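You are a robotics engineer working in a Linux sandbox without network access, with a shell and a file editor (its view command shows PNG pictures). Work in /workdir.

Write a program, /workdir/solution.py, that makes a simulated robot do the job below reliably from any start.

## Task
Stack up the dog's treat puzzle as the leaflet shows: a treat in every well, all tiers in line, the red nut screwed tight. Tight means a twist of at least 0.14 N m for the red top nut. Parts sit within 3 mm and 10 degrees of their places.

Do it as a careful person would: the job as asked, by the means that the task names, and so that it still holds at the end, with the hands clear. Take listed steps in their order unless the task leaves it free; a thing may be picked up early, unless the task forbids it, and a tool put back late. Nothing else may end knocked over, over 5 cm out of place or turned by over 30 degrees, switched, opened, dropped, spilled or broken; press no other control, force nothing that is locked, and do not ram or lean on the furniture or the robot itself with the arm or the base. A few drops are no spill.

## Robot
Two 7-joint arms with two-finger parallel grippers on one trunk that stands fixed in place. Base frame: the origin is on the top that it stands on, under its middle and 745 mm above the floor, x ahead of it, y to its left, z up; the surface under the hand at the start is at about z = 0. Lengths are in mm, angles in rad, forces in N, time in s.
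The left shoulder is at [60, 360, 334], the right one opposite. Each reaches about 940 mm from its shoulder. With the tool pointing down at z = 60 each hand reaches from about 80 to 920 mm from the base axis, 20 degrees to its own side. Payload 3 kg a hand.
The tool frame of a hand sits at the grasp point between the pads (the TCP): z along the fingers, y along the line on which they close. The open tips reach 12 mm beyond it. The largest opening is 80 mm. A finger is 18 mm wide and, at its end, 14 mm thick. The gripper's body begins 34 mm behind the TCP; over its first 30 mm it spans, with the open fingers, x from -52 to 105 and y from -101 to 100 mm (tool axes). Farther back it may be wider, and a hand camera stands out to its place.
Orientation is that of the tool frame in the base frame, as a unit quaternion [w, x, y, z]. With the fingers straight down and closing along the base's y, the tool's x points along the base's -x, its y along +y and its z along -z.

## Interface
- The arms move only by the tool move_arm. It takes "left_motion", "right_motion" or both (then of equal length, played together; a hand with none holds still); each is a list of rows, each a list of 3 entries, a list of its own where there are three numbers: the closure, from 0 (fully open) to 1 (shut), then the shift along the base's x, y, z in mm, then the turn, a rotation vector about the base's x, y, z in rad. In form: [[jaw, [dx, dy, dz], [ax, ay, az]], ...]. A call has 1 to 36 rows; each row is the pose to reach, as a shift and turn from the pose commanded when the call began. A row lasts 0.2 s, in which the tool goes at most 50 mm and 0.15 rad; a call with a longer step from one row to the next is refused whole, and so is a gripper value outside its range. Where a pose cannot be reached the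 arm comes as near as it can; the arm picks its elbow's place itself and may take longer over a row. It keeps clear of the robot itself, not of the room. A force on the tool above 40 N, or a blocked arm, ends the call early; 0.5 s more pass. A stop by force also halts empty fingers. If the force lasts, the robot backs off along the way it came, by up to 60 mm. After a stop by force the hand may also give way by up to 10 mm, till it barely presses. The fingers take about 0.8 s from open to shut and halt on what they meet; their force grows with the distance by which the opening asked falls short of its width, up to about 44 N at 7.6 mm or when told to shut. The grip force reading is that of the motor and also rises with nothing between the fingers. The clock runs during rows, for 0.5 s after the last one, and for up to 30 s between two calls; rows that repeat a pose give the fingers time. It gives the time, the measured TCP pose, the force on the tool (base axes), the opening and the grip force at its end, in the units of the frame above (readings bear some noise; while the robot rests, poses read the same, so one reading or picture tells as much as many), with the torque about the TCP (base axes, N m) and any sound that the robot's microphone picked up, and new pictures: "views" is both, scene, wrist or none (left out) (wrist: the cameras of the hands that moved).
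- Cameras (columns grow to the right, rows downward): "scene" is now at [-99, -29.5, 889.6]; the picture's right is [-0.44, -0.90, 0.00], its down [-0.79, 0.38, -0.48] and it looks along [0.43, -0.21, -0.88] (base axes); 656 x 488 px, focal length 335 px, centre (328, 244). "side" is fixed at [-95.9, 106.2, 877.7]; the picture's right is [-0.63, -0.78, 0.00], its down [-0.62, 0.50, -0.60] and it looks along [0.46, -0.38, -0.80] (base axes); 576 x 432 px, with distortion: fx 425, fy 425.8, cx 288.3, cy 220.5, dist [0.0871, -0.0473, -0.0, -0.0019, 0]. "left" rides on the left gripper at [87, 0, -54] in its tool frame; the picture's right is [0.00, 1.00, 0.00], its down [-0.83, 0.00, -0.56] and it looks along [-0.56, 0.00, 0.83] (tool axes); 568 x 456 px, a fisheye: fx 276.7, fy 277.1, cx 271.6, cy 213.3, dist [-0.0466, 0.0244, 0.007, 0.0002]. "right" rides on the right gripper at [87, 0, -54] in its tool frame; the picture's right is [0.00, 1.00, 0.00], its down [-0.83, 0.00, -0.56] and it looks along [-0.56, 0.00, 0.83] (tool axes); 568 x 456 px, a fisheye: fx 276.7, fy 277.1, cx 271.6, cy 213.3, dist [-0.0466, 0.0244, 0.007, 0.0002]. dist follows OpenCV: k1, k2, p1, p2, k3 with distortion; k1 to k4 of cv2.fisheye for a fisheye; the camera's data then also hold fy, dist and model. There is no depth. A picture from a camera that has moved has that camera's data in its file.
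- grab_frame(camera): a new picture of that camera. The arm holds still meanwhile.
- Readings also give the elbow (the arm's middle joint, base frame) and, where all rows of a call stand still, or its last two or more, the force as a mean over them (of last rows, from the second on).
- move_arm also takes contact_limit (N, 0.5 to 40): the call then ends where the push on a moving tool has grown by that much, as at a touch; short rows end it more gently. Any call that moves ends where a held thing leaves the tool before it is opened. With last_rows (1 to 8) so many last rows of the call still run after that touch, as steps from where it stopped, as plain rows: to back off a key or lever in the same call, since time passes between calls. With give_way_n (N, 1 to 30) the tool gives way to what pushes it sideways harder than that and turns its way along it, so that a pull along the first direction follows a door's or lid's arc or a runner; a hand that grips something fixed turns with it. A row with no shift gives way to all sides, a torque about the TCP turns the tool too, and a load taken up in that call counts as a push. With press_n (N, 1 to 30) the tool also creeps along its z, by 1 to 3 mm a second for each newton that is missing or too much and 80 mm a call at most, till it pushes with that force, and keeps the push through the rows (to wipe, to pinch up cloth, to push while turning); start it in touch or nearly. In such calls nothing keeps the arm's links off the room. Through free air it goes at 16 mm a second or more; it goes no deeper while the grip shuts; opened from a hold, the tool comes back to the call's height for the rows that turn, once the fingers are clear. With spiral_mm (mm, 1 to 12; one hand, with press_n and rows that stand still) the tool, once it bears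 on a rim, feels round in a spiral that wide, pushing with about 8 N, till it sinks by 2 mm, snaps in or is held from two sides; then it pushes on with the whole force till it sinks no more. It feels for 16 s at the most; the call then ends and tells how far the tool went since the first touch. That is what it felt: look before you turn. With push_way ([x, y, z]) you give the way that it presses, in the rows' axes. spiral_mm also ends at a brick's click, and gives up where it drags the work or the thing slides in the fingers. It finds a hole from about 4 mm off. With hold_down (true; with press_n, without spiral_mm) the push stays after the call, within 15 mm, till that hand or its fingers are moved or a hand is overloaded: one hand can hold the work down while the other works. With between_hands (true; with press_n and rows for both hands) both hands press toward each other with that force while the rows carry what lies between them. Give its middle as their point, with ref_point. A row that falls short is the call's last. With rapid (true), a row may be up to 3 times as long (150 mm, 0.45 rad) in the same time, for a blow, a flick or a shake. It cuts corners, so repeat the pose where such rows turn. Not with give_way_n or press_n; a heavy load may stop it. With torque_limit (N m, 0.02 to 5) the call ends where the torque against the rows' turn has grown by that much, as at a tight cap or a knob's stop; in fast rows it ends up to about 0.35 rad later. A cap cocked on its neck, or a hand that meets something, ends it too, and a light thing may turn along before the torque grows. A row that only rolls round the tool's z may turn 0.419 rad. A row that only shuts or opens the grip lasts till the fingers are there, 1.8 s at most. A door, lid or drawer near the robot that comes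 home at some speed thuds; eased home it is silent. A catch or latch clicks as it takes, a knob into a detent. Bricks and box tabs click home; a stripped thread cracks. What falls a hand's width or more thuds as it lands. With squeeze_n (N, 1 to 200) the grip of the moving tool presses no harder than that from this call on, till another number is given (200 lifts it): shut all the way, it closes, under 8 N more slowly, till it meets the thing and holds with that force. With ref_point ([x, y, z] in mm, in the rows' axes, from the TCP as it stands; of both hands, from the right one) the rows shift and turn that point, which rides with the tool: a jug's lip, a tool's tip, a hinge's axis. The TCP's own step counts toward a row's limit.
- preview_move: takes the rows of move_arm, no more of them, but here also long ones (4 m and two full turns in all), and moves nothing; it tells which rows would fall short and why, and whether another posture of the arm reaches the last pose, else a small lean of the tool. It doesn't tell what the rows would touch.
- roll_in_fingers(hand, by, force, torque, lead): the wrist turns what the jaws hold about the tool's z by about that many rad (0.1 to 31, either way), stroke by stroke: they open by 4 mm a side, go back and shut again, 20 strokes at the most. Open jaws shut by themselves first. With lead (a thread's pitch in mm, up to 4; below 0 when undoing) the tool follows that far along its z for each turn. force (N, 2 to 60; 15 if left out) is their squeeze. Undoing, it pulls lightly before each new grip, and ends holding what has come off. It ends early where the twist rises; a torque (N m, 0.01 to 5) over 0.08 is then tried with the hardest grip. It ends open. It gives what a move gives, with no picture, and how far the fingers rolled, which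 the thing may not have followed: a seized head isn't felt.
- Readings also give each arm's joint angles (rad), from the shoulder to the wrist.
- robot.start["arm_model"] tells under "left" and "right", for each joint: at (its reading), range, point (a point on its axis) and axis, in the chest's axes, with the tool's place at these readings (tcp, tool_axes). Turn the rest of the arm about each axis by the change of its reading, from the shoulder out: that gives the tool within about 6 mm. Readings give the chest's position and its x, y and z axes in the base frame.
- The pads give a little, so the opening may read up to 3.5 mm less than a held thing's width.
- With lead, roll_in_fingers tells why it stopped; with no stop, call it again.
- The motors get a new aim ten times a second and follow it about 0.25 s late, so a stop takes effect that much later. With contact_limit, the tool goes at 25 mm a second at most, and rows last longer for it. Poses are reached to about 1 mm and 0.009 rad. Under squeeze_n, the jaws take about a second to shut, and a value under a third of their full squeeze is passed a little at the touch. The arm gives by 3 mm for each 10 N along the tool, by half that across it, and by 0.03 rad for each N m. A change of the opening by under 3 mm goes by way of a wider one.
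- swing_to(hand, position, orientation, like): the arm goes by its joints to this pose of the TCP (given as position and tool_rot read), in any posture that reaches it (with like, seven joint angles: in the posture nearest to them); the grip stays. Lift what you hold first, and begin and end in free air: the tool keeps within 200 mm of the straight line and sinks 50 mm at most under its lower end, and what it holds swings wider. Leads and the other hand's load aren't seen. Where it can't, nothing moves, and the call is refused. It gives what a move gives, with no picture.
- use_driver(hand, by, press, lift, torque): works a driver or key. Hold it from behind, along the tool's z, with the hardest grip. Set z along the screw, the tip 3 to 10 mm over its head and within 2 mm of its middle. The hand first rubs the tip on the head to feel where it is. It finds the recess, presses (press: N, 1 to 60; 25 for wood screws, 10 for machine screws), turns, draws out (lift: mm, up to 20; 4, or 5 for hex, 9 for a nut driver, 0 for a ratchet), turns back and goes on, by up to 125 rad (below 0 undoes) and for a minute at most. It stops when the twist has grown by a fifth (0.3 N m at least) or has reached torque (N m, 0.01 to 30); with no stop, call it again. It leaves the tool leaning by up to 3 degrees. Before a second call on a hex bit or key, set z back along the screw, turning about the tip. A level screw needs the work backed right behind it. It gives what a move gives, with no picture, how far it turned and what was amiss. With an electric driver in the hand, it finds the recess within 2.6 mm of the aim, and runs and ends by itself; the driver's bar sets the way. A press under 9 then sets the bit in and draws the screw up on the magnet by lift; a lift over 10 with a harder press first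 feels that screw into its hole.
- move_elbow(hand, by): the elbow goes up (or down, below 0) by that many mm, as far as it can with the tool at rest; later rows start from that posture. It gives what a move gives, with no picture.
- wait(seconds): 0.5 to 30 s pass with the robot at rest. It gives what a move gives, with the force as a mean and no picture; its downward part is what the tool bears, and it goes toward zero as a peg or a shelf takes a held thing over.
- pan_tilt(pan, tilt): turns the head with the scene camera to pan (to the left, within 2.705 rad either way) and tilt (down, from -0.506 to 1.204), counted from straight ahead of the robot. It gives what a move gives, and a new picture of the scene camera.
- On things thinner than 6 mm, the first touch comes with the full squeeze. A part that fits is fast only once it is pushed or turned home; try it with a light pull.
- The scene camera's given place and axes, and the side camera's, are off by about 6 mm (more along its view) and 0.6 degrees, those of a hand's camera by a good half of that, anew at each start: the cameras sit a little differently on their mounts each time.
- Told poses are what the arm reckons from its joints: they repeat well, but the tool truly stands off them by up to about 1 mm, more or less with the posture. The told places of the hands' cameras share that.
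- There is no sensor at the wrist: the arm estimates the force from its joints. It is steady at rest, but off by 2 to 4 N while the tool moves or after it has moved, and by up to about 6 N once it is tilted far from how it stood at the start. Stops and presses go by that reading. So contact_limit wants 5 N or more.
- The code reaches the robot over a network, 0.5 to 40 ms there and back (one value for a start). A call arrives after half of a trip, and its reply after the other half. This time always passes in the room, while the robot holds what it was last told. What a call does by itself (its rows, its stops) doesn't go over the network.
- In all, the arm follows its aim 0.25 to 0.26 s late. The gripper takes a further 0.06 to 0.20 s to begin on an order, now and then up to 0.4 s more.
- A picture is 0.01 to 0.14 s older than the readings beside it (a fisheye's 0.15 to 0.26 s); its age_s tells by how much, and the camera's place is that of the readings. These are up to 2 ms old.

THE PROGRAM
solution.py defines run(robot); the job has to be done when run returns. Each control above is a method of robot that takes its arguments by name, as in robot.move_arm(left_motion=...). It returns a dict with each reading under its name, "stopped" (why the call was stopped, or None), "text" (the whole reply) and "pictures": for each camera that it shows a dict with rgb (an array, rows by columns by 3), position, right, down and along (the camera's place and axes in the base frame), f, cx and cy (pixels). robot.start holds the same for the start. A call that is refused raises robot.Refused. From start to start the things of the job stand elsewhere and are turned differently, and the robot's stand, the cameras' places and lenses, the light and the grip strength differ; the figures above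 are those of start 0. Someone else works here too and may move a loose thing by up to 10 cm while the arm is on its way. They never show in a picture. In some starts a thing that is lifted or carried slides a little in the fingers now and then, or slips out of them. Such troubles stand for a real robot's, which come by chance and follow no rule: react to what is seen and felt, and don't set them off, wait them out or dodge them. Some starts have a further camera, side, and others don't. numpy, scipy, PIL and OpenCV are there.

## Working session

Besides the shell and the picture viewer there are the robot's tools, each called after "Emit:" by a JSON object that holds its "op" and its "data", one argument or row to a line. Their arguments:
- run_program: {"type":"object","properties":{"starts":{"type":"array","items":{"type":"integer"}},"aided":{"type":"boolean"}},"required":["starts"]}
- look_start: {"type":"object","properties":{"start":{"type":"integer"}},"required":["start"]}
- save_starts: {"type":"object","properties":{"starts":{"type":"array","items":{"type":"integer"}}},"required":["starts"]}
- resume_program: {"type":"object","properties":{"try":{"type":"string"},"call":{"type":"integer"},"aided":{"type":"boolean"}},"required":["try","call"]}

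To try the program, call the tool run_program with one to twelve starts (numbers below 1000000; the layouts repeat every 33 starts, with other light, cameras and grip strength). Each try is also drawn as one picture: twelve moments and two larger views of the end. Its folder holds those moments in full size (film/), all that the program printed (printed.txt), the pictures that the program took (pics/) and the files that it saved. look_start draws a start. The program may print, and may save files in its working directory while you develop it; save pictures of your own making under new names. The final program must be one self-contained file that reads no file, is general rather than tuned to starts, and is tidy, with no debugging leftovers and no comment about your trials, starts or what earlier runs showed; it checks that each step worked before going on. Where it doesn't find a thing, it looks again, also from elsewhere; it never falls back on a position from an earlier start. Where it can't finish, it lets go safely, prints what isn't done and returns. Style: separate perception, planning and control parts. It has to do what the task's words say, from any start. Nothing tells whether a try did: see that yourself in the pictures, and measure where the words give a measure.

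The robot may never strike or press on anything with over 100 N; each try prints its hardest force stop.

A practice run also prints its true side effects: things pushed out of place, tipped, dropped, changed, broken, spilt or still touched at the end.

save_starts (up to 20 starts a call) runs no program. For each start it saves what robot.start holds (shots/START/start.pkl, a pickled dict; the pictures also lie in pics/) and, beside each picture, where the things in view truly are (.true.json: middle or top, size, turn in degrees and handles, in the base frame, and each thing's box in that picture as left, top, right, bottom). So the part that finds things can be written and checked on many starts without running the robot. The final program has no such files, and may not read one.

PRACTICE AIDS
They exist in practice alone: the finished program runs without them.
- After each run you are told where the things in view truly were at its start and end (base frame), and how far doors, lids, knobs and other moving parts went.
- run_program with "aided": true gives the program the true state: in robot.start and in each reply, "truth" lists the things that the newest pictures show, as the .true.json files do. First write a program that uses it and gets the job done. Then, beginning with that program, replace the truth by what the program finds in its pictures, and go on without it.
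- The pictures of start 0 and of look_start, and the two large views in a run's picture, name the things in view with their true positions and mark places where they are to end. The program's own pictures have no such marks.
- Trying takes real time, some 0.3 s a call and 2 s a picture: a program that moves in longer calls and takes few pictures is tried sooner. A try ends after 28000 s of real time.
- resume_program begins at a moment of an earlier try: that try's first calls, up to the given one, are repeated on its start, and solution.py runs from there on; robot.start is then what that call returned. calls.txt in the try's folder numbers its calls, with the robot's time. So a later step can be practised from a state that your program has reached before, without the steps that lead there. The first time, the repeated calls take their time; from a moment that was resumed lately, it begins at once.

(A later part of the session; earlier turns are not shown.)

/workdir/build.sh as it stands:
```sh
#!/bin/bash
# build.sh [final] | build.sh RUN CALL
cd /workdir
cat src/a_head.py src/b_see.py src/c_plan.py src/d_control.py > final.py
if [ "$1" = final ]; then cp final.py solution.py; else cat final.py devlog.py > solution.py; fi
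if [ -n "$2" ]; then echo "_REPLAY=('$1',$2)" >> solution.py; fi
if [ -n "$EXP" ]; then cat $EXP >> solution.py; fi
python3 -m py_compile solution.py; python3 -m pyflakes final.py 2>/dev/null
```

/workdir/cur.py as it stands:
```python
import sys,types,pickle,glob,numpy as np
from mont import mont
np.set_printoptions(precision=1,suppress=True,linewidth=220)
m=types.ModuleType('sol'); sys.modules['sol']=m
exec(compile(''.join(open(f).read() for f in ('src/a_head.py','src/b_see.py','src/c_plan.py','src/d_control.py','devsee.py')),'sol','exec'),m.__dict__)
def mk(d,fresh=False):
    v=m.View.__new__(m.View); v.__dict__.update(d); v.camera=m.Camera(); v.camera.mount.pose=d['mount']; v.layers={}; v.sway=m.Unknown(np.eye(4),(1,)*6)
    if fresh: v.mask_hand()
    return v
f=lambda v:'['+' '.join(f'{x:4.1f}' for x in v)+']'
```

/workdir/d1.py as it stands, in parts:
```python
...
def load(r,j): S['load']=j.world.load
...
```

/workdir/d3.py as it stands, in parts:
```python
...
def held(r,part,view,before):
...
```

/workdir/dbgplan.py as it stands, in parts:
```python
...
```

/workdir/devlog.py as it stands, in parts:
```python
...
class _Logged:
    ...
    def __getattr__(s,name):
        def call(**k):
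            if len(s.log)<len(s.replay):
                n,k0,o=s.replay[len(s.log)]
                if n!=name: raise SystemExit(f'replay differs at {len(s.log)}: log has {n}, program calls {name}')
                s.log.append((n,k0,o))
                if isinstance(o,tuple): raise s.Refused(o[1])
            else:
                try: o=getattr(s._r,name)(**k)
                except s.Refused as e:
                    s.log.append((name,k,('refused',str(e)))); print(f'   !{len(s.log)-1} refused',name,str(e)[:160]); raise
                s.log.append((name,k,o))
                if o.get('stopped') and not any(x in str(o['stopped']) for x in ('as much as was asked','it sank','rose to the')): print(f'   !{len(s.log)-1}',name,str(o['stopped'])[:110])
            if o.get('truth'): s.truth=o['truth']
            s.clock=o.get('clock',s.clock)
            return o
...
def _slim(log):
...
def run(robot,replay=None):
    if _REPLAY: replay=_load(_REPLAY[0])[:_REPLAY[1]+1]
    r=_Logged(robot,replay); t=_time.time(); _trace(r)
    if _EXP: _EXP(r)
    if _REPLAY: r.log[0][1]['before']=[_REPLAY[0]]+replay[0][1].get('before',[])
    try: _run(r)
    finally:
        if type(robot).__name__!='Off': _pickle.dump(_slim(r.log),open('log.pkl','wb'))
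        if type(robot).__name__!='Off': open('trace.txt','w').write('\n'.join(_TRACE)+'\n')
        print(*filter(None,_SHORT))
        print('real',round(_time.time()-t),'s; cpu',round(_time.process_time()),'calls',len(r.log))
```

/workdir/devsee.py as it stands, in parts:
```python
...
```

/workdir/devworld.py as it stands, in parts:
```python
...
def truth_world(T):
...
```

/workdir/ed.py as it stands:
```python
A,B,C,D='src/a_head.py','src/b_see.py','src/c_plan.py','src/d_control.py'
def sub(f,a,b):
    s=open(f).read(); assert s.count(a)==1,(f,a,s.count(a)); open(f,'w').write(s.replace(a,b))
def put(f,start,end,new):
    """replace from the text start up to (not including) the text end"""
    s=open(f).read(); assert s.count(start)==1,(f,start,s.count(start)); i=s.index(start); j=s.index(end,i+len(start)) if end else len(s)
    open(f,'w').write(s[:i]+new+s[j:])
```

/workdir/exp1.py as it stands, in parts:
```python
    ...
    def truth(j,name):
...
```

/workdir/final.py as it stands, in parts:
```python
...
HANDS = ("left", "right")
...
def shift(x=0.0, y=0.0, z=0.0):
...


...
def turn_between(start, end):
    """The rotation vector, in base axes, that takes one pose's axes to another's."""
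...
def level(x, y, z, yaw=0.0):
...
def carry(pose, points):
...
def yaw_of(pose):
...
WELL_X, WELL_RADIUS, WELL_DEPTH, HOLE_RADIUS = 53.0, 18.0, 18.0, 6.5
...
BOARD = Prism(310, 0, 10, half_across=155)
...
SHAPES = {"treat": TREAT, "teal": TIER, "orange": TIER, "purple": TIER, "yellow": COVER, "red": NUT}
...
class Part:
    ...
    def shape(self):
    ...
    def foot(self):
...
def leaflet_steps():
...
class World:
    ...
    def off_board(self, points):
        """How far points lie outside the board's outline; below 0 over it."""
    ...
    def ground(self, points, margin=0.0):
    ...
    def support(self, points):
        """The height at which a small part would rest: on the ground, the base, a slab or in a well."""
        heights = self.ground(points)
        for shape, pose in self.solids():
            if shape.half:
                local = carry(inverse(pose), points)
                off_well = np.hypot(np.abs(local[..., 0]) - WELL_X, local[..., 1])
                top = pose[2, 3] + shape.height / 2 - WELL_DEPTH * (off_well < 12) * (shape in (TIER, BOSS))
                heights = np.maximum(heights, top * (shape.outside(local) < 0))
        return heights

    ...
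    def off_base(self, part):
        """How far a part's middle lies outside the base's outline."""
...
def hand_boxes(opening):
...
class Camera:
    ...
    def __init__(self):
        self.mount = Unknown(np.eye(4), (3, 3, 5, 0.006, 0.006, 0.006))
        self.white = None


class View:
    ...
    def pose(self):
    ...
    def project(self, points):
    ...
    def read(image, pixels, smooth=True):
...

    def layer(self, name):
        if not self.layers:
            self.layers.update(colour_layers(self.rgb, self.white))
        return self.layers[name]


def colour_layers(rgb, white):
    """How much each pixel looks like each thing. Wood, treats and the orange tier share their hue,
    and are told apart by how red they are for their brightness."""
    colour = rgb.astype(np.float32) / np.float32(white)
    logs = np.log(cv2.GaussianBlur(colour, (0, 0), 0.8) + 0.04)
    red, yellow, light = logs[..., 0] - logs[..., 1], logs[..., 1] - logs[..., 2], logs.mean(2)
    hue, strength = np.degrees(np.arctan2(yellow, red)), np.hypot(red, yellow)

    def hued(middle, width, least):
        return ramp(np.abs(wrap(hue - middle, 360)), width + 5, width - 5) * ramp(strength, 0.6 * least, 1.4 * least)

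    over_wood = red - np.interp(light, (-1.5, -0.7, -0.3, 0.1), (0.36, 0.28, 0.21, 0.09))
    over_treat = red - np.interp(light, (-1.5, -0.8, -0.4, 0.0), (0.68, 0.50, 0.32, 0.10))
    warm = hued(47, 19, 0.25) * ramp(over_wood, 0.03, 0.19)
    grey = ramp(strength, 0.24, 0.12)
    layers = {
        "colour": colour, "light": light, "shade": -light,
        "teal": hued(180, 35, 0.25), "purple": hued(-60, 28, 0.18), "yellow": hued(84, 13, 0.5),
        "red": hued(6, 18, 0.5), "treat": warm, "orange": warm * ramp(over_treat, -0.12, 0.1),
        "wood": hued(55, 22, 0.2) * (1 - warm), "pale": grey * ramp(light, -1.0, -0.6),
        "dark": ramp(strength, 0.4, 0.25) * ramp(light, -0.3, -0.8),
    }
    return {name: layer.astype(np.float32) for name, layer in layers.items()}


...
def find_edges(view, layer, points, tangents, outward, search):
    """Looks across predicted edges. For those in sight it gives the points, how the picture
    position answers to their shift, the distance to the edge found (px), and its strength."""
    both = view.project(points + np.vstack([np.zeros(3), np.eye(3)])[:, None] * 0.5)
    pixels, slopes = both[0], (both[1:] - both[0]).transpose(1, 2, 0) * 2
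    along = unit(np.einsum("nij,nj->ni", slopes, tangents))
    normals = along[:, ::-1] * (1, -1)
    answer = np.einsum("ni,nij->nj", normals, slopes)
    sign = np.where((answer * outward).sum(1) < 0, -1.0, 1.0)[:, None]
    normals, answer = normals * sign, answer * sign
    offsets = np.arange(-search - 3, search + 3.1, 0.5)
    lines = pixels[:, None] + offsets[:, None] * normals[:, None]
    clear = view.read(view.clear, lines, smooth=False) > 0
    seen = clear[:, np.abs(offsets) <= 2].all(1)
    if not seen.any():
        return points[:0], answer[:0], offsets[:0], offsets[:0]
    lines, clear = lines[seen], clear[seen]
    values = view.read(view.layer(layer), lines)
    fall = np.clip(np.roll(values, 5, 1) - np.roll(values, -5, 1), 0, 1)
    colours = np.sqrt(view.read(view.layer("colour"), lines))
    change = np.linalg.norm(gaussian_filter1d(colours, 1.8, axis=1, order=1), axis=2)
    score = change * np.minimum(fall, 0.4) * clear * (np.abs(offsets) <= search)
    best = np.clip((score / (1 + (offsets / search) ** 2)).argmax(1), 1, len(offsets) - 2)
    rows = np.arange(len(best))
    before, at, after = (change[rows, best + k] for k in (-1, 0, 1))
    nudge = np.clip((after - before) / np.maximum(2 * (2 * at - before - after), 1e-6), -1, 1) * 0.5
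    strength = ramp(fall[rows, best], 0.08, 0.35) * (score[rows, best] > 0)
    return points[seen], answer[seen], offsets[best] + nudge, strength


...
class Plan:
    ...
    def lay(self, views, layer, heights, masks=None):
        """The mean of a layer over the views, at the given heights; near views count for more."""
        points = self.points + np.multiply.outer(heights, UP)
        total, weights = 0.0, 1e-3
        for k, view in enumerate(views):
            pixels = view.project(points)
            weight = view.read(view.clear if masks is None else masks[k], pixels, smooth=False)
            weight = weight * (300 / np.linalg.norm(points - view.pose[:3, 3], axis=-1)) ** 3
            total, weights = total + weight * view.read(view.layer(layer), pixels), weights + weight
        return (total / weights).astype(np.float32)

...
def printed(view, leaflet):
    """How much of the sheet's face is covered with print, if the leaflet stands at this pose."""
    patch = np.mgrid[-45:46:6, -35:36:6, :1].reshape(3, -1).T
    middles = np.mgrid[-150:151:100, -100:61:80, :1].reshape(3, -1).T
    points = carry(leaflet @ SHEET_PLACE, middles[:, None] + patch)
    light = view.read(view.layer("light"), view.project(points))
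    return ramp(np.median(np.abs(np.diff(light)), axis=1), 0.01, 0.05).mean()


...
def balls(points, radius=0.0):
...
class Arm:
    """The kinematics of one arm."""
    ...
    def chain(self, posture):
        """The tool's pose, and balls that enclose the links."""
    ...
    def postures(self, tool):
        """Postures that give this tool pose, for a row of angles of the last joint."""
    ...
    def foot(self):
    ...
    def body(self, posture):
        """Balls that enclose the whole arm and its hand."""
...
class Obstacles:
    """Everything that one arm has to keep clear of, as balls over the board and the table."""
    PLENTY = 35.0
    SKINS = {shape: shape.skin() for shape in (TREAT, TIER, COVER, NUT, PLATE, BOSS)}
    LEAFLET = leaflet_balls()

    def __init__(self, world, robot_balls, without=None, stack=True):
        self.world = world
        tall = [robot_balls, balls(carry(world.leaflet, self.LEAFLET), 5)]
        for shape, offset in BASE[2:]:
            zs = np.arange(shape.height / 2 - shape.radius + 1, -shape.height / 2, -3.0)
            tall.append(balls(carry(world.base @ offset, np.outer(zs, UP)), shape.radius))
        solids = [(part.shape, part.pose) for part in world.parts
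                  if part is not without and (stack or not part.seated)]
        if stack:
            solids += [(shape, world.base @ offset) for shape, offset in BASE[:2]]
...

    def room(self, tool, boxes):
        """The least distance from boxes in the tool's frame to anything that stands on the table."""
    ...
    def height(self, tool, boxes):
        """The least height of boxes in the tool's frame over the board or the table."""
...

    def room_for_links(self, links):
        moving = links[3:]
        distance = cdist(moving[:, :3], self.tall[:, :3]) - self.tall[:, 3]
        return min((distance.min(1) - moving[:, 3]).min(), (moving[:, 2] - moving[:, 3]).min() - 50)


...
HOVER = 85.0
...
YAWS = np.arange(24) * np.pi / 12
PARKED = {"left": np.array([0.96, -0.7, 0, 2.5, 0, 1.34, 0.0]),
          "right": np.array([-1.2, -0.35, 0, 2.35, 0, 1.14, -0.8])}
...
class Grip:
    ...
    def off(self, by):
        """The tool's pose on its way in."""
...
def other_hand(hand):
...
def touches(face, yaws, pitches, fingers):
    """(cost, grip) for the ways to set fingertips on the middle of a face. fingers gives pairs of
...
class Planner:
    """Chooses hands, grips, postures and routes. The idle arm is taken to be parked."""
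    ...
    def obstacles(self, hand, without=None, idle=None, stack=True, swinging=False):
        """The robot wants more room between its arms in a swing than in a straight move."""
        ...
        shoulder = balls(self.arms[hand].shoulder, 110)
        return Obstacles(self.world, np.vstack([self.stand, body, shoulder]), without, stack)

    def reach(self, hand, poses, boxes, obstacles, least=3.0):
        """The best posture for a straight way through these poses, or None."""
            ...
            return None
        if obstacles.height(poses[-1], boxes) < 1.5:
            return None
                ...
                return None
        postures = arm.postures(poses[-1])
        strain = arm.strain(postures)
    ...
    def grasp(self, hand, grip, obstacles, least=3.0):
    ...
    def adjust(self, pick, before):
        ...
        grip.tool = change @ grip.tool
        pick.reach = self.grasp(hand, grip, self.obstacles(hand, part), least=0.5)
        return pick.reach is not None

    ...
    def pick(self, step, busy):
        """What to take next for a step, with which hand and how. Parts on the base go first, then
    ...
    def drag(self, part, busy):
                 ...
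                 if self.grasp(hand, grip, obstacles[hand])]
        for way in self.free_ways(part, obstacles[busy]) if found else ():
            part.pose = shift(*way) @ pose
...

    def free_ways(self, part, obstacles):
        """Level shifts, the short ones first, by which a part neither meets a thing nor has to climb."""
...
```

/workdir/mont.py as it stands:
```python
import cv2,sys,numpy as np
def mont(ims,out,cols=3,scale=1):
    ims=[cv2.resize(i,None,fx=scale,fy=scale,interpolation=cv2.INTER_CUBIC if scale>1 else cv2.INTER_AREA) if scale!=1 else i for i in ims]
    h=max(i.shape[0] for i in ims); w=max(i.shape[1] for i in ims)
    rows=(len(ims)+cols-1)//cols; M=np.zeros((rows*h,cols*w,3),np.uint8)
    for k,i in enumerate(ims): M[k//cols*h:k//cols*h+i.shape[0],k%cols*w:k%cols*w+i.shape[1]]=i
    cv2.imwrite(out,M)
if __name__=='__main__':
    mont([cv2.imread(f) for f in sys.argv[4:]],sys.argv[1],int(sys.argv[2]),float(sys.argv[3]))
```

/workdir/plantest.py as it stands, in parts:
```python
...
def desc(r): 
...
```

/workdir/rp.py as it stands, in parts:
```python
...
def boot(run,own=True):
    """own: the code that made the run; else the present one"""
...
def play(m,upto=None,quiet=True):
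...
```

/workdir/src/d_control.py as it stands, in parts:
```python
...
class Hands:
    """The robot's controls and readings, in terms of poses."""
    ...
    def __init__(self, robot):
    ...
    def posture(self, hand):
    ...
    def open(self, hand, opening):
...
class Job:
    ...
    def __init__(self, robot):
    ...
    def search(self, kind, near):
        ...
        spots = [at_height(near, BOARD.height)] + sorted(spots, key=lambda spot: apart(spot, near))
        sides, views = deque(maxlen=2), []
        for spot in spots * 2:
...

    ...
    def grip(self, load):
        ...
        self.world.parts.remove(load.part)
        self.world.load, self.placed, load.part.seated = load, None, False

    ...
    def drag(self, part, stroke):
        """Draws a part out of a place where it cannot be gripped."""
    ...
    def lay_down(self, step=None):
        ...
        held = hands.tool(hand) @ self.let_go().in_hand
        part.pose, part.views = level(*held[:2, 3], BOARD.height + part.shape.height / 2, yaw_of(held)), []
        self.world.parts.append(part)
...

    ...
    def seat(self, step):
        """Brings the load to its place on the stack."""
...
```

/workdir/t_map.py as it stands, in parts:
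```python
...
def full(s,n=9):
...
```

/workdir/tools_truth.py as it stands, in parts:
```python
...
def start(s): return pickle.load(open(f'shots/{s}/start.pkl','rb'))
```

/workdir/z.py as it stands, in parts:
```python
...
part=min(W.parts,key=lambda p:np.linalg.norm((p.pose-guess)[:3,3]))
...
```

```bash
cd /workdir && grep -n 'layer(' src/*.py devsee.py | cut -c1-170; python3 - <<'E'
from ed import *
put(B,'    def layer(self, name):','def colour_layers','''    def layer(self, name, pixels):
        """The values of a colour layer at these pixels."""
        if not self.layers:
            self.layers.update(colour_layers(self.rgb, self.white))
        return self.read(self.layers[name], pixels) / np.float32(255)


''')
sub(B,'''    colour = rgb.astype(np.float32) / np.float32(white)
    logs = np.log(cv2.GaussianBlur(colour, (0, 0), 0.8) + 0.04)''','''    logs = np.log(cv2.GaussianBlur(rgb / np.float32(white), (0, 0), 0.8) + 0.04)''')
sub(B,'''        "colour": colour, "light": light, "shade": -light,
''','')
sub(B,'''    return {name: layer.astype(np.float32) for name, layer in layers.items()}''','''    light = np.int16(255 * light)
    return {"light": light, "shade": -light, **{name: np.uint8(255 * layer) for name, layer in layers.items()}}''')
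sub(B,'view.read(view.layer(layer), lines)','view.layer(layer, lines)')
sub(B,'np.sqrt(view.read(view.layer("colour"), lines))','np.sqrt(view.read(view.rgb, lines) / view.white)')
sub(B,'view.read(view.layer(layer), pixels)','view.layer(layer, pixels)')
sub(B,'view.read(view.layer("light"), view.project(points))','view.layer("light", view.project(points))')
sub(B,'"""How much each pixel looks like each thing. Wood, treats and the orange tier share their hue,\n    and are told apart by how red they are for their brightness."""','"""How much each pixel looks like each thing, from 0 to 255. Wood, treats and the orange tier share\n    their hue, and are told apart by how red they are for their brightness."""')
sub(D,"self.world.load, self.placed, load.part.seated = load, None, False","self.world.load, self.placed, load.part.seated, load.part.views = load, None, False, []")
sub(D,"part.pose, part.views = level(*held[:2, 3], BOARD.height + part.shape.height / 2, yaw_of(held)), []","part.pose = level(*held[:2, 3], BOARD.height + part.shape.height / 2, yaw_of(held))")
sub(D,"sides, views = deque(maxlen=2), []","sides, views = deque(maxlen=2), deque(maxlen=4)")
s=open('devlog.py').read()
s=s.replace("                s.log.append((name,k,o))\n","                s.log+=_slim([(name,k,o)])\n")
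s=s.replace("print('real',round(_time.time()-t),'s; cpu'","import resource; print('MB',resource.getrusage(0).ru_maxrss//1024,'real',round(_time.time()-t),'s; cpu'")
open('devlog.py','w').write(s)
E
./build.sh; OMP_NUM_THREADS=1 timeout 500 python3 z.py new; cat runs/022_start13/trace.txt | sed -n 11,22p
```

```text
src/b_see.py:113:    def layer(self, name):
src/b_see.py:201:    values = view.read(view.layer(layer), lines)
src/b_see.py:203:    colours = np.sqrt(view.read(view.layer("colour"), lines))
src/b_see.py:291:            total, weights = total + weight * view.read(view.layer(layer), pixels), weights + weight
src/b_see.py:361:    light = view.read(view.layer("light"), view.project(points))
devsee.py:7:    im=view.rgb[...,::-1] if layer is None else cv2.cvtColor((np.clip(view.layer(layer),0,1)*255).astype(np.uint8),cv2.COLOR_GRAY2BGR)
after load 152 uint8
260 260 260 262 262 262 262 262 262 263 263 263 263 263 263 263 peak 296
164 t246   check treat True 1v [-0.2 -0.8] true off [-0.7 0.0 0.5] tilt 0
175 t262 take treat l [438.8 -104.7 18.3] tilt 0  
187 t275   check treat True 1v [0.2 0.1] true off [-0.7 0.0 0.5] tilt 0
202 t311 take orange l [233.6 -332.7 17.9] tilt 7 REPLAN RELAY
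213 t329 take orange r [233.9 -332.0 18.0] tilt 8 REPLAN RELAY
220 t342 take orange r [233.9 -331.9 18.0] tilt 7 REPLAN RELAY
230 t356 take orange r [233.9 -331.9 17.8] tilt 7 REPLAN RELAY
262 t446 take orange l [233.2 -329.4 17.8] tilt 8  RELAY
285 t482 take orange l [169.4 -145.3 21.8] tilt 0  
295 t496   check orange True 1v [-0.5 -0.5 1.1 -0.3] true off [-0.0 0.0 0.0] tilt 0 yaw 0
305 t525 take treat l [394.4 -27.7 18.1] tilt 0  
317 t572   check treat True 1v [-0.3 1.4] true off [0.7 -1.4 0.5] tilt 0
```

```bash
cd /workdir && python3 - <<'E'
from ed import *
sub(B,"        self.white = None\n","        self.white = np.full(3, 200.0)\n")
E
cat > why.py <<'E'
from rp import *
import sys
m=boot(sys.argv[1],own=True); P=print
f=lambda v,k=0:'['+' '.join(f'{x:.{k}f}' for x in v)+']'
R=m.Planner.route
def route(s,hand,a,b,boxes,idle=None,refused=()):
    r=R(s,hand,a,b,boxes,idle,refused)
    if r is None:
        arm=s.arms[hand]; P(len(m.R.log),'NOROUTE',hand,len(refused))
        for q in (a,b):
            T,links=arm.chain(q); o,w=(s.obstacles(hand,idle=idle,swinging=k) for k in (0,1))
            P('    ',f(T[:3,3]),f(T[:3,2],1),f(q,1),'room',f([o.room(T,boxes),w.room(T,boxes)]),'links',f([o.room_for_links(links),w.room_for_links(links)]))
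    return r
m.Planner.route=route
A=m.Planner.adjust
def adjust(s,pick,before):
    r=A(s,pick,before)
    if not r: P(len(m.R.log),'adjust no',pick.part.kind,f((pick.part.pose-before)[:3,3],1),f(m.turn_between(before,pick.part.pose),2),'reach',pick.reach is not None)
    return r
m.Planner.adjust=adjust
M=m.Hands.move
def move(s,hand,goal,*a,**k):
    r=M(s,hand,goal,*a,**k); o=m.R.log[-1][2]
    t=[l for l in o['text'].split('\n') if 'out of reach' in l]
    if t: P(len(m.R.log)-1,'short',hand,f(goal[:3,3]),f(goal[:3,2],1),f(s.posture(hand),1),t[0].split('can:')[1][:110],'' if r else 'FAILED')
    return r
m.Hands.move=move
play(m)
E
export OMP_NUM_THREADS=1; (for s in 13 2; do timeout 280 python3 why.py 022_start$s; done > p0.txt 2>&1 & for s in 7 15; do timeout 280 python3 why.py 022_start$s; done > p1.txt 2>&1; wait); cat p0.txt p1.txt | cut -c1-230
```

```text
191 short left [238 -336 108] [-0.2 0.1 -1.0] [0.5 1.5 1.5 1.2 -1.3 1.6 -1.8]  row 3 (row 3: the arm would meet the other arm; short by 26.0 mm and 0.0 rad) FAILED
194 short left [261 -359 107] [-0.2 0.1 -1.0] [0.6 1.5 1.4 1.0 -1.2 1.6 -1.9]  row 2 (row 2: the arm would meet the other arm; short by 9.0 mm and 0.0 rad) FAILED
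202 adjust no orange [1.0 0.8 1.7] [-0.01 -0.01 0.01] reach False
213 adjust no orange [0.0 0.1 0.0] [0.01 -0.01 0.00] reach False
220 adjust no orange [0.0 0.1 0.0] [-0.02 0.01 -0.00] reach False
230 adjust no orange [-0.1 -0.1 -0.1] [-0.01 -0.00 0.00] reach False
242 NOROUTE right 0
     [259 -355 87] [-0.6 0.3 -0.8] [0.9 -0.0 -1.0 2.9 0.2 1.0 0.0] room [13 13] links [42 42]
     [268 -361 100] [-0.4 0.2 -0.9] [-2.1 1.2 1.5 2.9 -1.1 1.3 1.0] room [19 19] links [42 42]
249 short left [237 -332 111] [-0.2 0.1 -1.0] [0.5 1.5 1.5 1.3 -1.3 1.6 -1.8]  row 2 (row 2: the arm would meet the other arm; short by 12.0 mm and 0.0 rad) FAILED
277 NOROUTE right 0
     [396 -304 208] [0.0 0.0 -1.0] [0.2 -0.4 0.0 2.9 0.0 0.7 0.2] room [35 35] links [42 42]
     [168 97 84] [0.5 -0.4 -0.7] [1.7 0.5 -0.2 2.2 -0.5 1.1 -0.5] room [13 13] links [13 -25]
34 short left [298 -327 115] [-0.0 0.0 -1.0] [0.9 0.8 0.5 1.5 -0.4 0.9 2.0]  row 2 (row 2: the arm would meet the other arm; short by 24.0 mm and 0.0 rad) FAILED
61 short left [298 -327 115] [-0.0 0.0 -1.0] [0.7 1.0 0.7 1.4 -0.7 1.0 2.1]  row 3 (row 3: the arm would meet the other arm; short by 8.0 mm and 0.0 rad) FAILED
62 short left [355 -377 155] [0.0 -0.0 -1.0] [0.7 1.0 0.7 1.4 -0.7 1.0 2.1]  row 1 (row 1: the arm would meet the other arm; short by 26.0 mm and 0.0 rad) FAILED
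289 NOROUTE left 0
     [85 -176 106] [0.1 0.1 -1.0] [0.5 0.8 1.1 2.1 -1.0 1.1 -3.4] room [10 -27] links [15 -23]
     [425 -149 75] [-0.6 0.4 -0.7] [0.9 1.1 -0.0 0.9 0.3 1.8 0.3] room [8 8] links [42 42]
```

```bash
cd /workdir && cat > z.py <<'E'
from cur import *
import re
from scipy.spatial.distance import cdist
rows=[];ok=[]
for fn in sorted(glob.glob('runs/02*/log.pkl')):
    L=pickle.load(open(fn,'rb')); A={h:m.Arm(L[0][2],h) for h in m.HANDS}
    for i,(n,k,o) in enumerate(L):
        if n not in('move_arm','swing_to') or isinstance(o,tuple): continue
        h=k.get('hand') or [x.split('_')[0] for x in k if 'motion' in x][0]; g=m.other_hand(h)
        q,p=np.array(o[h+'_joint angles']),np.array(o[g+'_joint angles'])
        T,li=A[h].chain(q); body=np.vstack([A[g].body(p),A[g].foot()])
        D=cdist(li[:,:3],body[:,:3])-li[:,3:]-body[:,3]
        a,b=np.unravel_index(D.argmin(),D.shape)
        bx=m.hand_boxes(o[h+'_opening']); loc=(body[:,:3]-T[:3,3])@T[:3,:3]
        out=np.maximum(np.maximum(bx[:,0][:,None]-loc,loc-bx[:,1][:,None]),0); H=np.linalg.norm(out,axis=2)-body[:,3]
        c,d=np.unravel_index(H.argmin(),H.shape)
        t=[l for l in o['text'].split('\n') if 'out of reach' in l]
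        r=(fn[5:-8],i,h[0],round(D.min()),a,b,round(H.min()),c,d,f(T[:3,3]),f(q))
        if t: print(*r,re.findall(r'row \d+: (.*?); short by ([\d.]+)',t[0])[:1])
        elif n=='move_arm': ok.append(r)
print('closest links'); seen=set()
for r in sorted(ok,key=lambda r:r[3])[:60]:
    if (r[0],r[4],r[5]) not in seen: seen.add((r[0],r[4],r[5])); print(*r)
print('closest hand'); seen=set()
for r in sorted(ok,key=lambda r:r[6])[:25]:
    if (r[0],r[7],r[8]) not in seen: seen.add((r[0],r[7],r[8])); print(*r)
E
OMP_NUM_THREADS=1 python3 z.py | cut -c1-190 | sed 's/the arm would meet/meet/'
```

```text
020_start19 174 l 62 9 0 73 6 0 [334.7 -393.2 197.6] [ 0.9  1.1  0.6  0.8 -0.5  1.3  0.8] [('meet the other arm', '17.0')]
020_start19 177 l 54 9 0 89 4 28 [276.6 -371.3 119.3] [ 0.8  1.5  1.5  0.8 -1.2  1.6 -2.2] [('meet the other arm', '24.0')]
020_start31 61 l 53 9 0 76 9 0 [326.8 -380.6 114.2] [ 0.7  1.5  1.3  0.9 -1.4  1.5 -0.8] [('meet the other arm', '12.0')]
020_start7 34 l 53 9 0 53 6 28 [298.3 -303.7 114.7] [ 0.9  0.8  0.5  1.5 -0.4  0.9  2.0] [('meet the other arm', '24.0')]
022_start13 191 l 57 9 0 74 4 28 [263.1 -335.1 121.8] [ 0.5  1.5  1.5  1.2 -1.3  1.6 -1.8] [('meet the other arm', '26.0')]
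022_start13 194 l 59 9 0 91 4 28 [282.0 -336.9 125.7] [ 0.6  1.5  1.4  1.0 -1.2  1.6 -1.9] [('meet the other arm', '9.0')]
022_start13 249 l 50 9 0 46 4 28 [245.4 -322.6 110.8] [ 0.5  1.5  1.5  1.3 -1.3  1.6 -1.8] [('meet the other arm', '12.0')]
022_start7 34 l 53 9 0 53 6 28 [297.0 -303.5 115.3] [ 0.9  0.8  0.5  1.5 -0.4  0.9  2.0] [('meet the other arm', '24.0')]
022_start7 61 l 53 9 0 61 6 28 [305.6 -327.5 120.4] [ 0.7  1.0  0.7  1.4 -0.7  1.0  2.1] [('meet the other arm', '8.0')]
022_start7 62 l 53 9 0 60 6 28 [305.3 -327.3 119.2] [ 0.7  1.0  0.7  1.4 -0.7  1.0  2.1] [('meet the other arm', '26.0')]
closest links
022_start2 195 l 28 10 0 25 5 28 [90.6 -191.1 104.1] [ 1.4  0.4  0.1  2.2 -0.1  0.6  0.3]
022_start15 125 l 30 10 0 37 8 0 [183.5 -207.3 116.5] [ 1.2  0.4  0.1  2.1 -0.1  0.6 -1.2]
021_start1 199 l 35 10 0 49 8 0 [241.7 -255.5 116.2] [ 1.3  0.6 -0.1  1.9  0.0  0.7 -1.6]
022_start2 202 l 36 11 28 16 5 26 [90.5 -190.8 20.8] [ 1.4  0.6  0.1  2.2 -0.1  0.4  0.3]
020_start19 167 l 38 9 0 3 4 26 [243.3 -373.2 35.7] [ 1.1  1.0  0.2  1.5  0.6  0.4  1.8]
022_start15 284 l 39 11 28 8 9 28 [96.7 -167.5 21.8] [ 0.6  0.9  0.9  2.1 -1.2  0.9 -3.3]
022_start15 281 l 41 10 33 9 6 29 [93.8 -170.3 45.2] [ 0.6  0.9  1.0  2.1 -1.1  1.0 -3.4]
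022_start13 268 l 45 10 0 46 9 28 [149.1 -114.9 78.8] [ 1.1  0.5  0.2  2.1  0.1  1.1  0.3]
022_start18 248 l 47 11 28 7 9 29 [56.2 -173.7 18.0] [ 1.6  0.6  0.0  2.2 -0.0  0.4  0.7]
022_start13 257 l 49 9 0 14 6 28 [210.9 -317.5 49.5] [ 0.7  1.2  0.8  1.3 -0.4  1.2  0.9]
022_start15 38 l 50 9 0 24 6 28 [255.3 -322.3 44.0] [ 1.1  0.9  0.2  1.6  0.2  0.6  1.9]
020_start7 358 l 51 9 0 50 5 28 [238.8 -344.6 101.3] [ 0.5  1.4  1.3  1.3 -1.1  1.3 -1.4]
022_start18 184 l 51 9 0 53 6 28 [282.3 -386.8 103.0] [ 0.8  1.4  1.1  0.8 -0.9  1.4  1.5]
022_start7 307 l 51 9 0 51 5 28 [239.9 -343.8 101.5] [ 0.5  1.5  1.4  1.2 -1.1  1.4 -1.4]
020_start4 130 l 52 11 28 35 5 28 [71.8 -170.4 19.3] [ 1.5  0.6  0.1  2.2 -0.1  0.3 -0.5]
021_start4 170 l 52 11 28 35 5 28 [72.5 -170.3 20.3] [ 1.6  0.5 -0.0  2.2  0.0  0.3 -0.6]
020_start31 221 l 53 9 0 69 5 28 [258.2 -356.0 103.1] [ 0.6  1.4  1.2  1.1 -1.0  1.3 -1.5]
020_start4 81 l 53 9 0 54 6 28 [285.1 -347.7 102.3] [ 0.8  1.0  0.5  1.3 -0.2  1.0  1.6]
021_start4 163 l 53 10 0 41 5 28 [69.5 -171.5 104.1] [ 1.6  0.3  0.0  2.3  0.0  0.5 -0.5]
closest hand
020_start19 167 l 38 9 0 3 4 26 [243.3 -373.2 35.7] [ 1.1  1.0  0.2  1.5  0.6  0.4  1.8]
022_start13 260 l 57 9 0 5 4 26 [201.4 -312.8 27.6] [ 0.7  1.2  0.8  1.3 -0.4  1.1  0.9]
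020_start19 165 l 52 9 0 7 6 28 [210.4 -311.7 36.5] [ 1.0  0.8  0.4  1.8  0.7  0.2  1.6]
022_start18 248 l 47 11 28 7 9 29 [56.2 -173.7 18.0] [ 1.6  0.6  0.0  2.2 -0.0  0.4  0.7]
022_start15 284 l 39 11 28 8 9 28 [96.7 -167.5 21.8] [ 0.6  0.9  0.9  2.1 -1.2  0.9 -3.3]
022_start15 281 l 41 10 33 9 6 29 [93.8 -170.3 45.2] [ 0.6  0.9  1.0  2.1 -1.1  1.0 -3.4]
022_start18 245 l 59 11 28 9 4 29 [57.2 -173.4 42.6] [ 1.6  0.5  0.0  2.3 -0.0  0.4  0.6]
021_start1 171 l 54 11 28 12 5 26 [185.6 -271.1 19.8] [ 1.0  0.8  0.3  1.9 -0.0  0.4 -1.1]
022_start18 182 l 60 9 0 13 6 28 [260.3 -385.8 20.3] [ 0.8  1.5  1.1  0.8 -0.9  1.3  1.5]
020_start4 77 l 63 9 0 14 6 28 [262.8 -353.9 21.0] [ 0.9  1.1  0.5  1.2 -0.3  0.9  1.6]
020_start4 279 l 67 11 28 14 5 26 [170.9 -269.5 18.4] [ 0.8  0.9  0.6  2.0 -0.0  0.2 -1.2]
021_start4 204 l 63 9 0 14 6 28 [262.7 -353.0 18.9] [ 0.9  1.1  0.5  1.2 -0.3  0.9  1.6]
```

```bash
cd /workdir && cat > z.py <<'E'
from cur import *
F=[];O=[]
for fn in sorted(glob.glob('runs/02*/log.pkl')):
    L=pickle.load(open(fn,'rb')); A={h:m.Arm(L[0][2],h) for h in m.HANDS}
    for i,(n,k,o) in enumerate(L):
        if n not in('move_arm','swing_to') or isinstance(o,tuple): continue
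        h=k.get('hand') or [x.split('_')[0] for x in k if 'motion' in x][0]
        if h!='left' or abs(o['right_joint angles'][0]+1.15)>.1: continue
        T,li=A[h].chain(np.array(o[h+'_joint angles']))
        (F if 'meet the other' in o['text'] else O).append(li[:,:3])
F,O=np.array(F),np.array(O); print(F[:,9]); res=[]
for name,g in dict(b9=lambda X:X[:,9],w=lambda X:(X[:,8]+X[:,9])/2,b9o=lambda X:X[:,9]+(X[:,9]-X[:,8])*.3,b9f=lambda X:X[:,9]*.7+X[:,7]*.3).items():
  a,b=g(F),g(O)
  for c in np.mgrid[0:161:20,-420:-299:20,260:501:20].reshape(3,-1).T:
    d,e=np.linalg.norm(a-c,axis=1),np.linalg.norm(b-c,axis=1); res.append((d.max()-e.min(),name,tuple(c.tolist()),d.min(),d.max(),e.min()))
for r in sorted(res)[:8]: print(np.round(r[0],1),r[1:3],np.round(r[3:]))
E
OMP_NUM_THREADS=1 python3 z.py
```

```text
[[ 275.6 -304.1  401.7]
 [ 280.4 -299.8  338.3]
 [ 276.6 -291.5  320.7]
 [ 238.4 -222.6  321.9]
 [ 269.4 -260.3  339.7]
 [ 277.8 -275.5  347.7]
 [ 255.1 -248.4  328.7]
 [ 237.8 -222.1  322.5]
 [ 253.1 -240.3  327.1]
 [ 253.1 -240.3  326. ]]
5.6 ('b9o', (120, -320, 360)) [133. 137. 131.]
5.6 ('b9', (140, -320, 360)) [139. 145. 140.]
6.0 ('b9', (160, -320, 360)) [123. 131. 125.]
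6.3 ('b9', (120, -340, 360)) [165. 171. 165.]
7.0 ('b9o', (160, -300, 360)) [91. 97. 90.]
7.6 ('b9o', (140, -320, 360)) [114. 122. 115.]
7.7 ('w', (160, -340, 360)) [171. 182. 174.]
9.3 ('w', (140, -360, 360)) [197. 210. 200.]
```

```bash
cd /workdir && python3 - <<'E'
from ed import *
sub(C,'''    def __init__(self, world, robot_balls, without=None, stack=True):
        self.world = world
        tall = [robot_balls, ''','''    def __init__(self, world, other_arm, stand, without=None, stack=True):
        self.world, self.other_shoulder = world, other_arm[:2, :3]
        tall = [other_arm, stand, ''')
sub(C,'''        return min((distance.min(1) - moving[:, 3]).min(), (moving[:, 2] - moving[:, 3]).min() - 50)''',
'''        wrist = cdist(links[8:10, :3], self.other_shoulder).min() - self.WRIST_TO_SHOULDER
        return min((distance.min(1) - moving[:, 3]).min(), (moving[:, 2] - moving[:, 3]).min() - 50, wrist)''')
sub(C,'''    PLENTY = 35.0
''','''    PLENTY = 35.0
    WRIST_TO_SHOULDER = 170.0  # what the robot keeps between one arm's wrist and the other's shoulder
''')
sub(C,'Obstacles(self.world, np.vstack([self.stand, body, shoulder]), without, stack)','Obstacles(self.world, body, np.vstack([self.stand, shoulder]), without, stack)')
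sub(C,'''    def room_for_links(self, links):''','''    def room_along(self, poses, boxes, least):
        """The least room on a straight way down, or None if that is too little."""
        if self.height(poses[-1], boxes) < min(least, 1.5):
            return None
        room = self.PLENTY
        for share in (1.0, 0.8, 0.55, 0.3, 0.0) if len(poses) > 1 else (1.0,):
            room = min(room, self.room(poses[0] * (1 - share) + poses[-1] * share, boxes))
            if room < least:
                return None
        return room

    def room_for_links(self, links):''')
put(C,'''        if obstacles.height(poses[-1], boxes) < 1.5:''','''        postures = arm.postures(poses[-1])''','''        room = obstacles.room_along(poses, boxes, least)
        if room is None:
            return None
''')
sub(C,'''        pick.reach = self.grasp(hand, grip, self.obstacles(hand, part), least=0.5)
        return pick.reach is not None''','''        pick.reach.poses = [grip.off(HOVER), grip.tool]
        return self.obstacles(hand, part).room_along(pick.reach.poses, hand_boxes(grip.opening), 0.1) is not None''')
put(C,'''        if shape.half:
            found = touches(pose @ shift(z=''','''        for way in self.free_ways(''','''        pitches = np.radians((0, -15, -30, 25, 48))
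        if shape.half:
            found = [(cost + abs(x) / 50, grip) for x in (0, WELL_X, -WELL_X)
                     for cost, grip in touches(pose @ shift(x, 0, shape.height / 2), YAWS, pitches, [(30, 0)])]
        else:
            top = level(*pose[:2, 3], 2 * pose[2, 3] - part.foot)
            found = touches(top, YAWS, pitches, [(0, 0), (60, 37), (60, -37)])
        found = [(cost + 0.3 * (hand != busy), hand, grip) for cost, grip in found for hand in HANDS
                 if self.grasp(hand, grip, obstacles[hand])]
''')
E
./build.sh; cat > t_slab.py <<'E'
import sys
args=sys.argv[1:]; sys.argv=['x']
exec(open('plantest.py').read().split("if __name__")[0])
w=truth_world(truth(0)); P=Planner(start(0),w); S=leaflet_steps(); w.parts=[]
for s in S[:8]:
    if s.kind!='treat': w.parts.append(Part(s.kind,w.seat(s),True))
rng=np.random.default_rng(int(args[0])); kind=args[1]; t0=time.time(); sh=SHAPES[kind]; step=[s for s in S if s.kind==kind][-1]; n=0
def low(pose):
    skin=carry(pose,sh.skin(3)); return shift(z=-(skin[:,2]-w.ground(skin)).min())@pose
while time.time()-t0<float(args[2]):
    xy=carry(w.board,(rng.uniform(-330,330),rng.uniform(-255,150),0)); pose=low(level(*xy[:2],0,rng.uniform(0,np.pi)))
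    if sh.half and pose[2,3]>sh.height/2+5 and w.off_board(xy)>-5: continue
    part=Part(kind,pose); o=P.obstacles('left'); b=np.vstack([o.balls[len(P.arms['left'].body(PARKED['left'])):]]); b=b[b[:,2]-b[:,3]<35]
    if (cdist(carry(pose,sh.skin()),b[:,:3])-b[:,3]).min()<4 or w.off_base(part)<0: continue
    n+=1; w.parts.append(part); t=time.time(); pk=P.pick(step,'left')
    if pk is None:
        d=P.drag(part,'left'); print(xy[:2],f'{np.degrees(yaw_of(pose)):.0f}','drag '+desc(d.reach)+f' {d.way[:2]}' if d else 'NONE',f'{time.time()-t:.0f}s',flush=True)
    w.parts.remove(part)
print(n,'tried')
E
export OMP_NUM_THREADS=1; (python3 t_slab.py 0 purple 400 > p0.txt 2>&1 & python3 t_slab.py 1 treat 400 > p1.txt 2>&1; wait); cat p0.txt p1.txt
```

```text
[ 494. -118.] 140 drag l p0 r0 c0.0 [-45.   0.] 4s
[ 216. -300.] 137 drag r p48 r0 c7.2 [ 50. -87.] 5s
[ 592. -210.] 126 drag l p0 r0 c0.2 [-45.   0.] 3s
[ 588. -209.] 136 drag l p0 r0 c0.0 [-45.   0.] 4s
[ 529. -153.] 141 drag l p0 r0 c0.0 [-22. -13.] 2s
[ 548. -168.] 127 drag l p0 r0 c0.0 [-45.   0.] 4s
[ 618. -251.] 152 drag r p0 r0 c0.0 [-24.   6.] 2s
[ 275. -377.] 137 drag l p25 r0 c1.5 [-24.   6.] 7s
[ 132. -247.] 141 drag l p-30 r0 c0.8 [-71.  71.] 3s
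[ 225. -391.] 73 drag r p48 r0 c0.8 [ 39. -22.] 6s
[ 193. -282.] 130 drag r p48 r0 c4.4 [ 50. -87.] 4s
[ 380. -388.] 179 drag r p0 r0 c1.4 [ 18. -18.] 4s
[449. -88.] 124 drag l p0 r0 c0.0 [-24.   6.] 3s
[ 542. -168.] 149 drag l p0 r0 c0.0 [-25.   0.] 2s
[ 422. -180.] 146 drag l p0 r0 c0.0 [25.  0.] 5s
[ 536. -159.] 122 drag l p0 r0 c0.0 [-24.  -6.] 2s
[ 416. -175.] 143 drag l p0 r0 c0.0 [25.  0.] 5s
[ 591. -208.] 144 drag l p0 r0 c0.0 [-45.   0.] 3s
[ 246. -332.] 139 drag l p25 r0 c1.7 [-13. -22.] 5s
[  73. -198.] 151 drag l p0 r0 c1.3 [-6. 24.] 2s
725 tried
[ 149. -277.] 133 drag l p-30 r0 c1.3 [24.  6.] 2s
[ 174. -324.] 115 NONE 13s
[ 253. -249.] 129 drag l p0 r0 c0.9 [-6. 24.] 4s
[ 267. -291.] 117 drag l p-15 r0 c1.8 [-18.  18.] 5s
[ 267. -294.] 62 drag l p0 r0 c2.6 [-22.  39.] 6s
[ 106. -250.] 132 drag l p-30 r0 c2.0 [18. 18.] 2s
[ 266. -283.] 28 drag l p0 r0 c1.9 [-18.  18.] 5s
[ 172. -322.] 102 NONE 13s
[ 145. -276.] 59 drag l p-30 r0 c1.8 [24.  6.] 2s
[ 264. -324.] 77 drag l p25 r0 c1.9 [-22.  12.] 2s
[ 260. -278.] 118 drag l p0 r0 c1.5 [-32.  32.] 7s
[ 274. -290.] 21 NONE 8s
[ 180. -343.] 127 NONE 1s
1197 tried
```

```bash
cd /workdir && cat > slips.py <<'E'
import pickle,glob,numpy as np,sys
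for fn in sorted(glob.glob(f'runs/{sys.argv[1]}*/log.pkl')):
    L=pickle.load(open(fn,'rb')); held=None
    for i,(n,k,o) in enumerate(L):
        if not isinstance(o,dict) or 'clock' not in o: continue
        if n=='move_arm' and 'squeeze_n' in k:
            h=[x.split('_')[0] for x in k if 'motion' in x][0]; held=(h,o['clock'],np.array(o[h+'_position']),o[h+'_opening'],i)
            T0=[x[2]['truth'] for x in L[:i] if isinstance(x[2],dict) and x[2].get('truth')]
        elif held:
            h=held[0]
            if n=='move_arm' and h+'_motion' in k and k[h+'_motion'][0][0]<1: held=None
            elif o[h+'_opening']<9 or 'left the tool' in (o['stopped'] or ''):
                print(fn[5:-8],i,n,f'w{held[3]} dt {o["clock"]-held[1]:.1f} from',held[2].round(),'at',np.round(o[h+'_position']),o.get('sound') or '')
                seen={(t['name'],*np.round(np.array(t['centre'])/3)) for T in T0 for t in T}; out=set()
                for x in L[i:i+25]:
                    for t in (x[2].get('truth') or []) if isinstance(x[2],dict) else []:
                        if (t['name'],*np.round(np.array(t['centre'])/3)) not in seen and t['centre'][2]<66: out.add((t['name'],*t['centre'],t['tilt']))
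                print('    ',sorted(out)[:3]); held=None
E
python3 slips.py 02; cat runs/022_start14/pics/372_left.true.json | python3 -c "
import json,sys
for t in json.load(sys.stdin)['things']:
    if 'treat' in t['name']: print(t)" | head -3 | cut -c1-400
```

```text
021_start1 173 swing_to w21.2 dt 2.6 from [ 185. -271.   20.] at [ 318. -228.  171.] 
     [('round dog treat', 241.0, -254.0, 18.0, 0)]
021_start3 92 wait w0.0 dt 2.0 from [344. -43. 114.] at [344. -43. 114.] 
     []
021_start3 132 wait w0.0 dt 2.1 from [ 328. -238.  170.] at [ 328. -238.  170.] 
     []
021_start4 51 wait w0.0 dt 2.0 from [ 395. -302.   77.] at [ 395. -302.   77.] 
     [('round dog treat', 216.0, 61.0, 8.0, 0)]
021_start4 69 wait w0.0 dt 2.1 from [216.  60. 102.] at [216.  60. 102.] 
     [('round dog treat', 319.0, -227.0, 34.0, 0), ('round dog treat', 319.0, -227.0, 44.0, 0), ('round dog treat', 320.0, -228.0, 55.0, 0)]
021_start4 133 wait w0.2 dt 2.0 from [ 404. -296.   92.] at [ 404. -296.   92.] 
     [('round dog treat', 397.0, -305.0, 59.0, 90)]
022_start13 68 swing_to w22.8 dt 5.1 from [340. -91.  31.] at [ 327. -206.  160.] 
     [('round dog treat', 330.0, -132.0, 18.0, 180)]
022_start2 249 swing_to w22.7 dt 5.3 from [ 421. -529.   21.] at [ 410. -342.  162.] 
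     [('round dog treat', 428.0, -407.0, 18.0, 0)]cat: runs/022_start14/pics/372_left.true.json: No such file or directory
Traceback (most recent call last):
  File "<string>", line 3, in <module>
    for t in json.load(sys.stdin)['things']:
             ~~~~~~~~~^^^^^^^^^^^
json.decoder.JSONDecodeError: Expecting value: line 1 column 1 (char 0)
```

```bash
cd /workdir && ls && wc -l src/*.py && cat build.sh && ls runs | tail -30
```

```text
__pycache__
a_self.py
a_self2.py
all.txt
build.sh
cam.py
collect.py
colstat.py
cur.py
d1.py
d2.py
d3.py
dbgplan.py
devlog.py
devsee.py
devworld.py
ed.py
exp1.py
exp_self.py
final.py
geo1.py
geo2.py
kin0.py
kin1.py
lg.py
lib0.py
lib1.py
mont.py
ovl.py
p0.txt
p1.txt
pall.sh
pics
plantest.py
pp.sh
rp.py
runs
shots
showlog.py
sl.py
slips.py
solution.py
src
start0
t_cal.py
t_collect.py
t_ev.py
t_map.py
t_nut.py
t_ovl.py
t_slab.py
t_stage.py
t_survey.py
t_treat.py
tools_truth.py
v
why.py
z.py
   317 src/a_head.py
   582 src/b_see.py
   685 src/c_plan.py
   548 src/d_control.py
  2132 total
#!/bin/bash
# build.sh [final] | build.sh RUN CALL
cd /workdir
cat src/a_head.py src/b_see.py src/c_plan.py src/d_control.py > final.py
if [ "$1" = final ]; then cp final.py solution.py; else cat final.py devlog.py > solution.py; fi
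if [ -n "$2" ]; then echo "_REPLAY=('$1',$2)" >> solution.py; fi
if [ -n "$EXP" ]; then cat $EXP >> solution.py; fi
python3 -m py_compile solution.py; python3 -m pyflakes final.py 2>/dev/null
014_start32
014_start6
014_start9
015_start1
015_start11
015_start4
015_start7
016_start4
017_start4
018_start4
019_start10
019_start11
019_start31
019_start4
020_start19
020_start31
020_start4
020_start7
021_start1
021_start3
021_start4
021_start5
022_start13
022_start14
022_start15
022_start18
022_start2
022_start31
022_start7
022_start8
```

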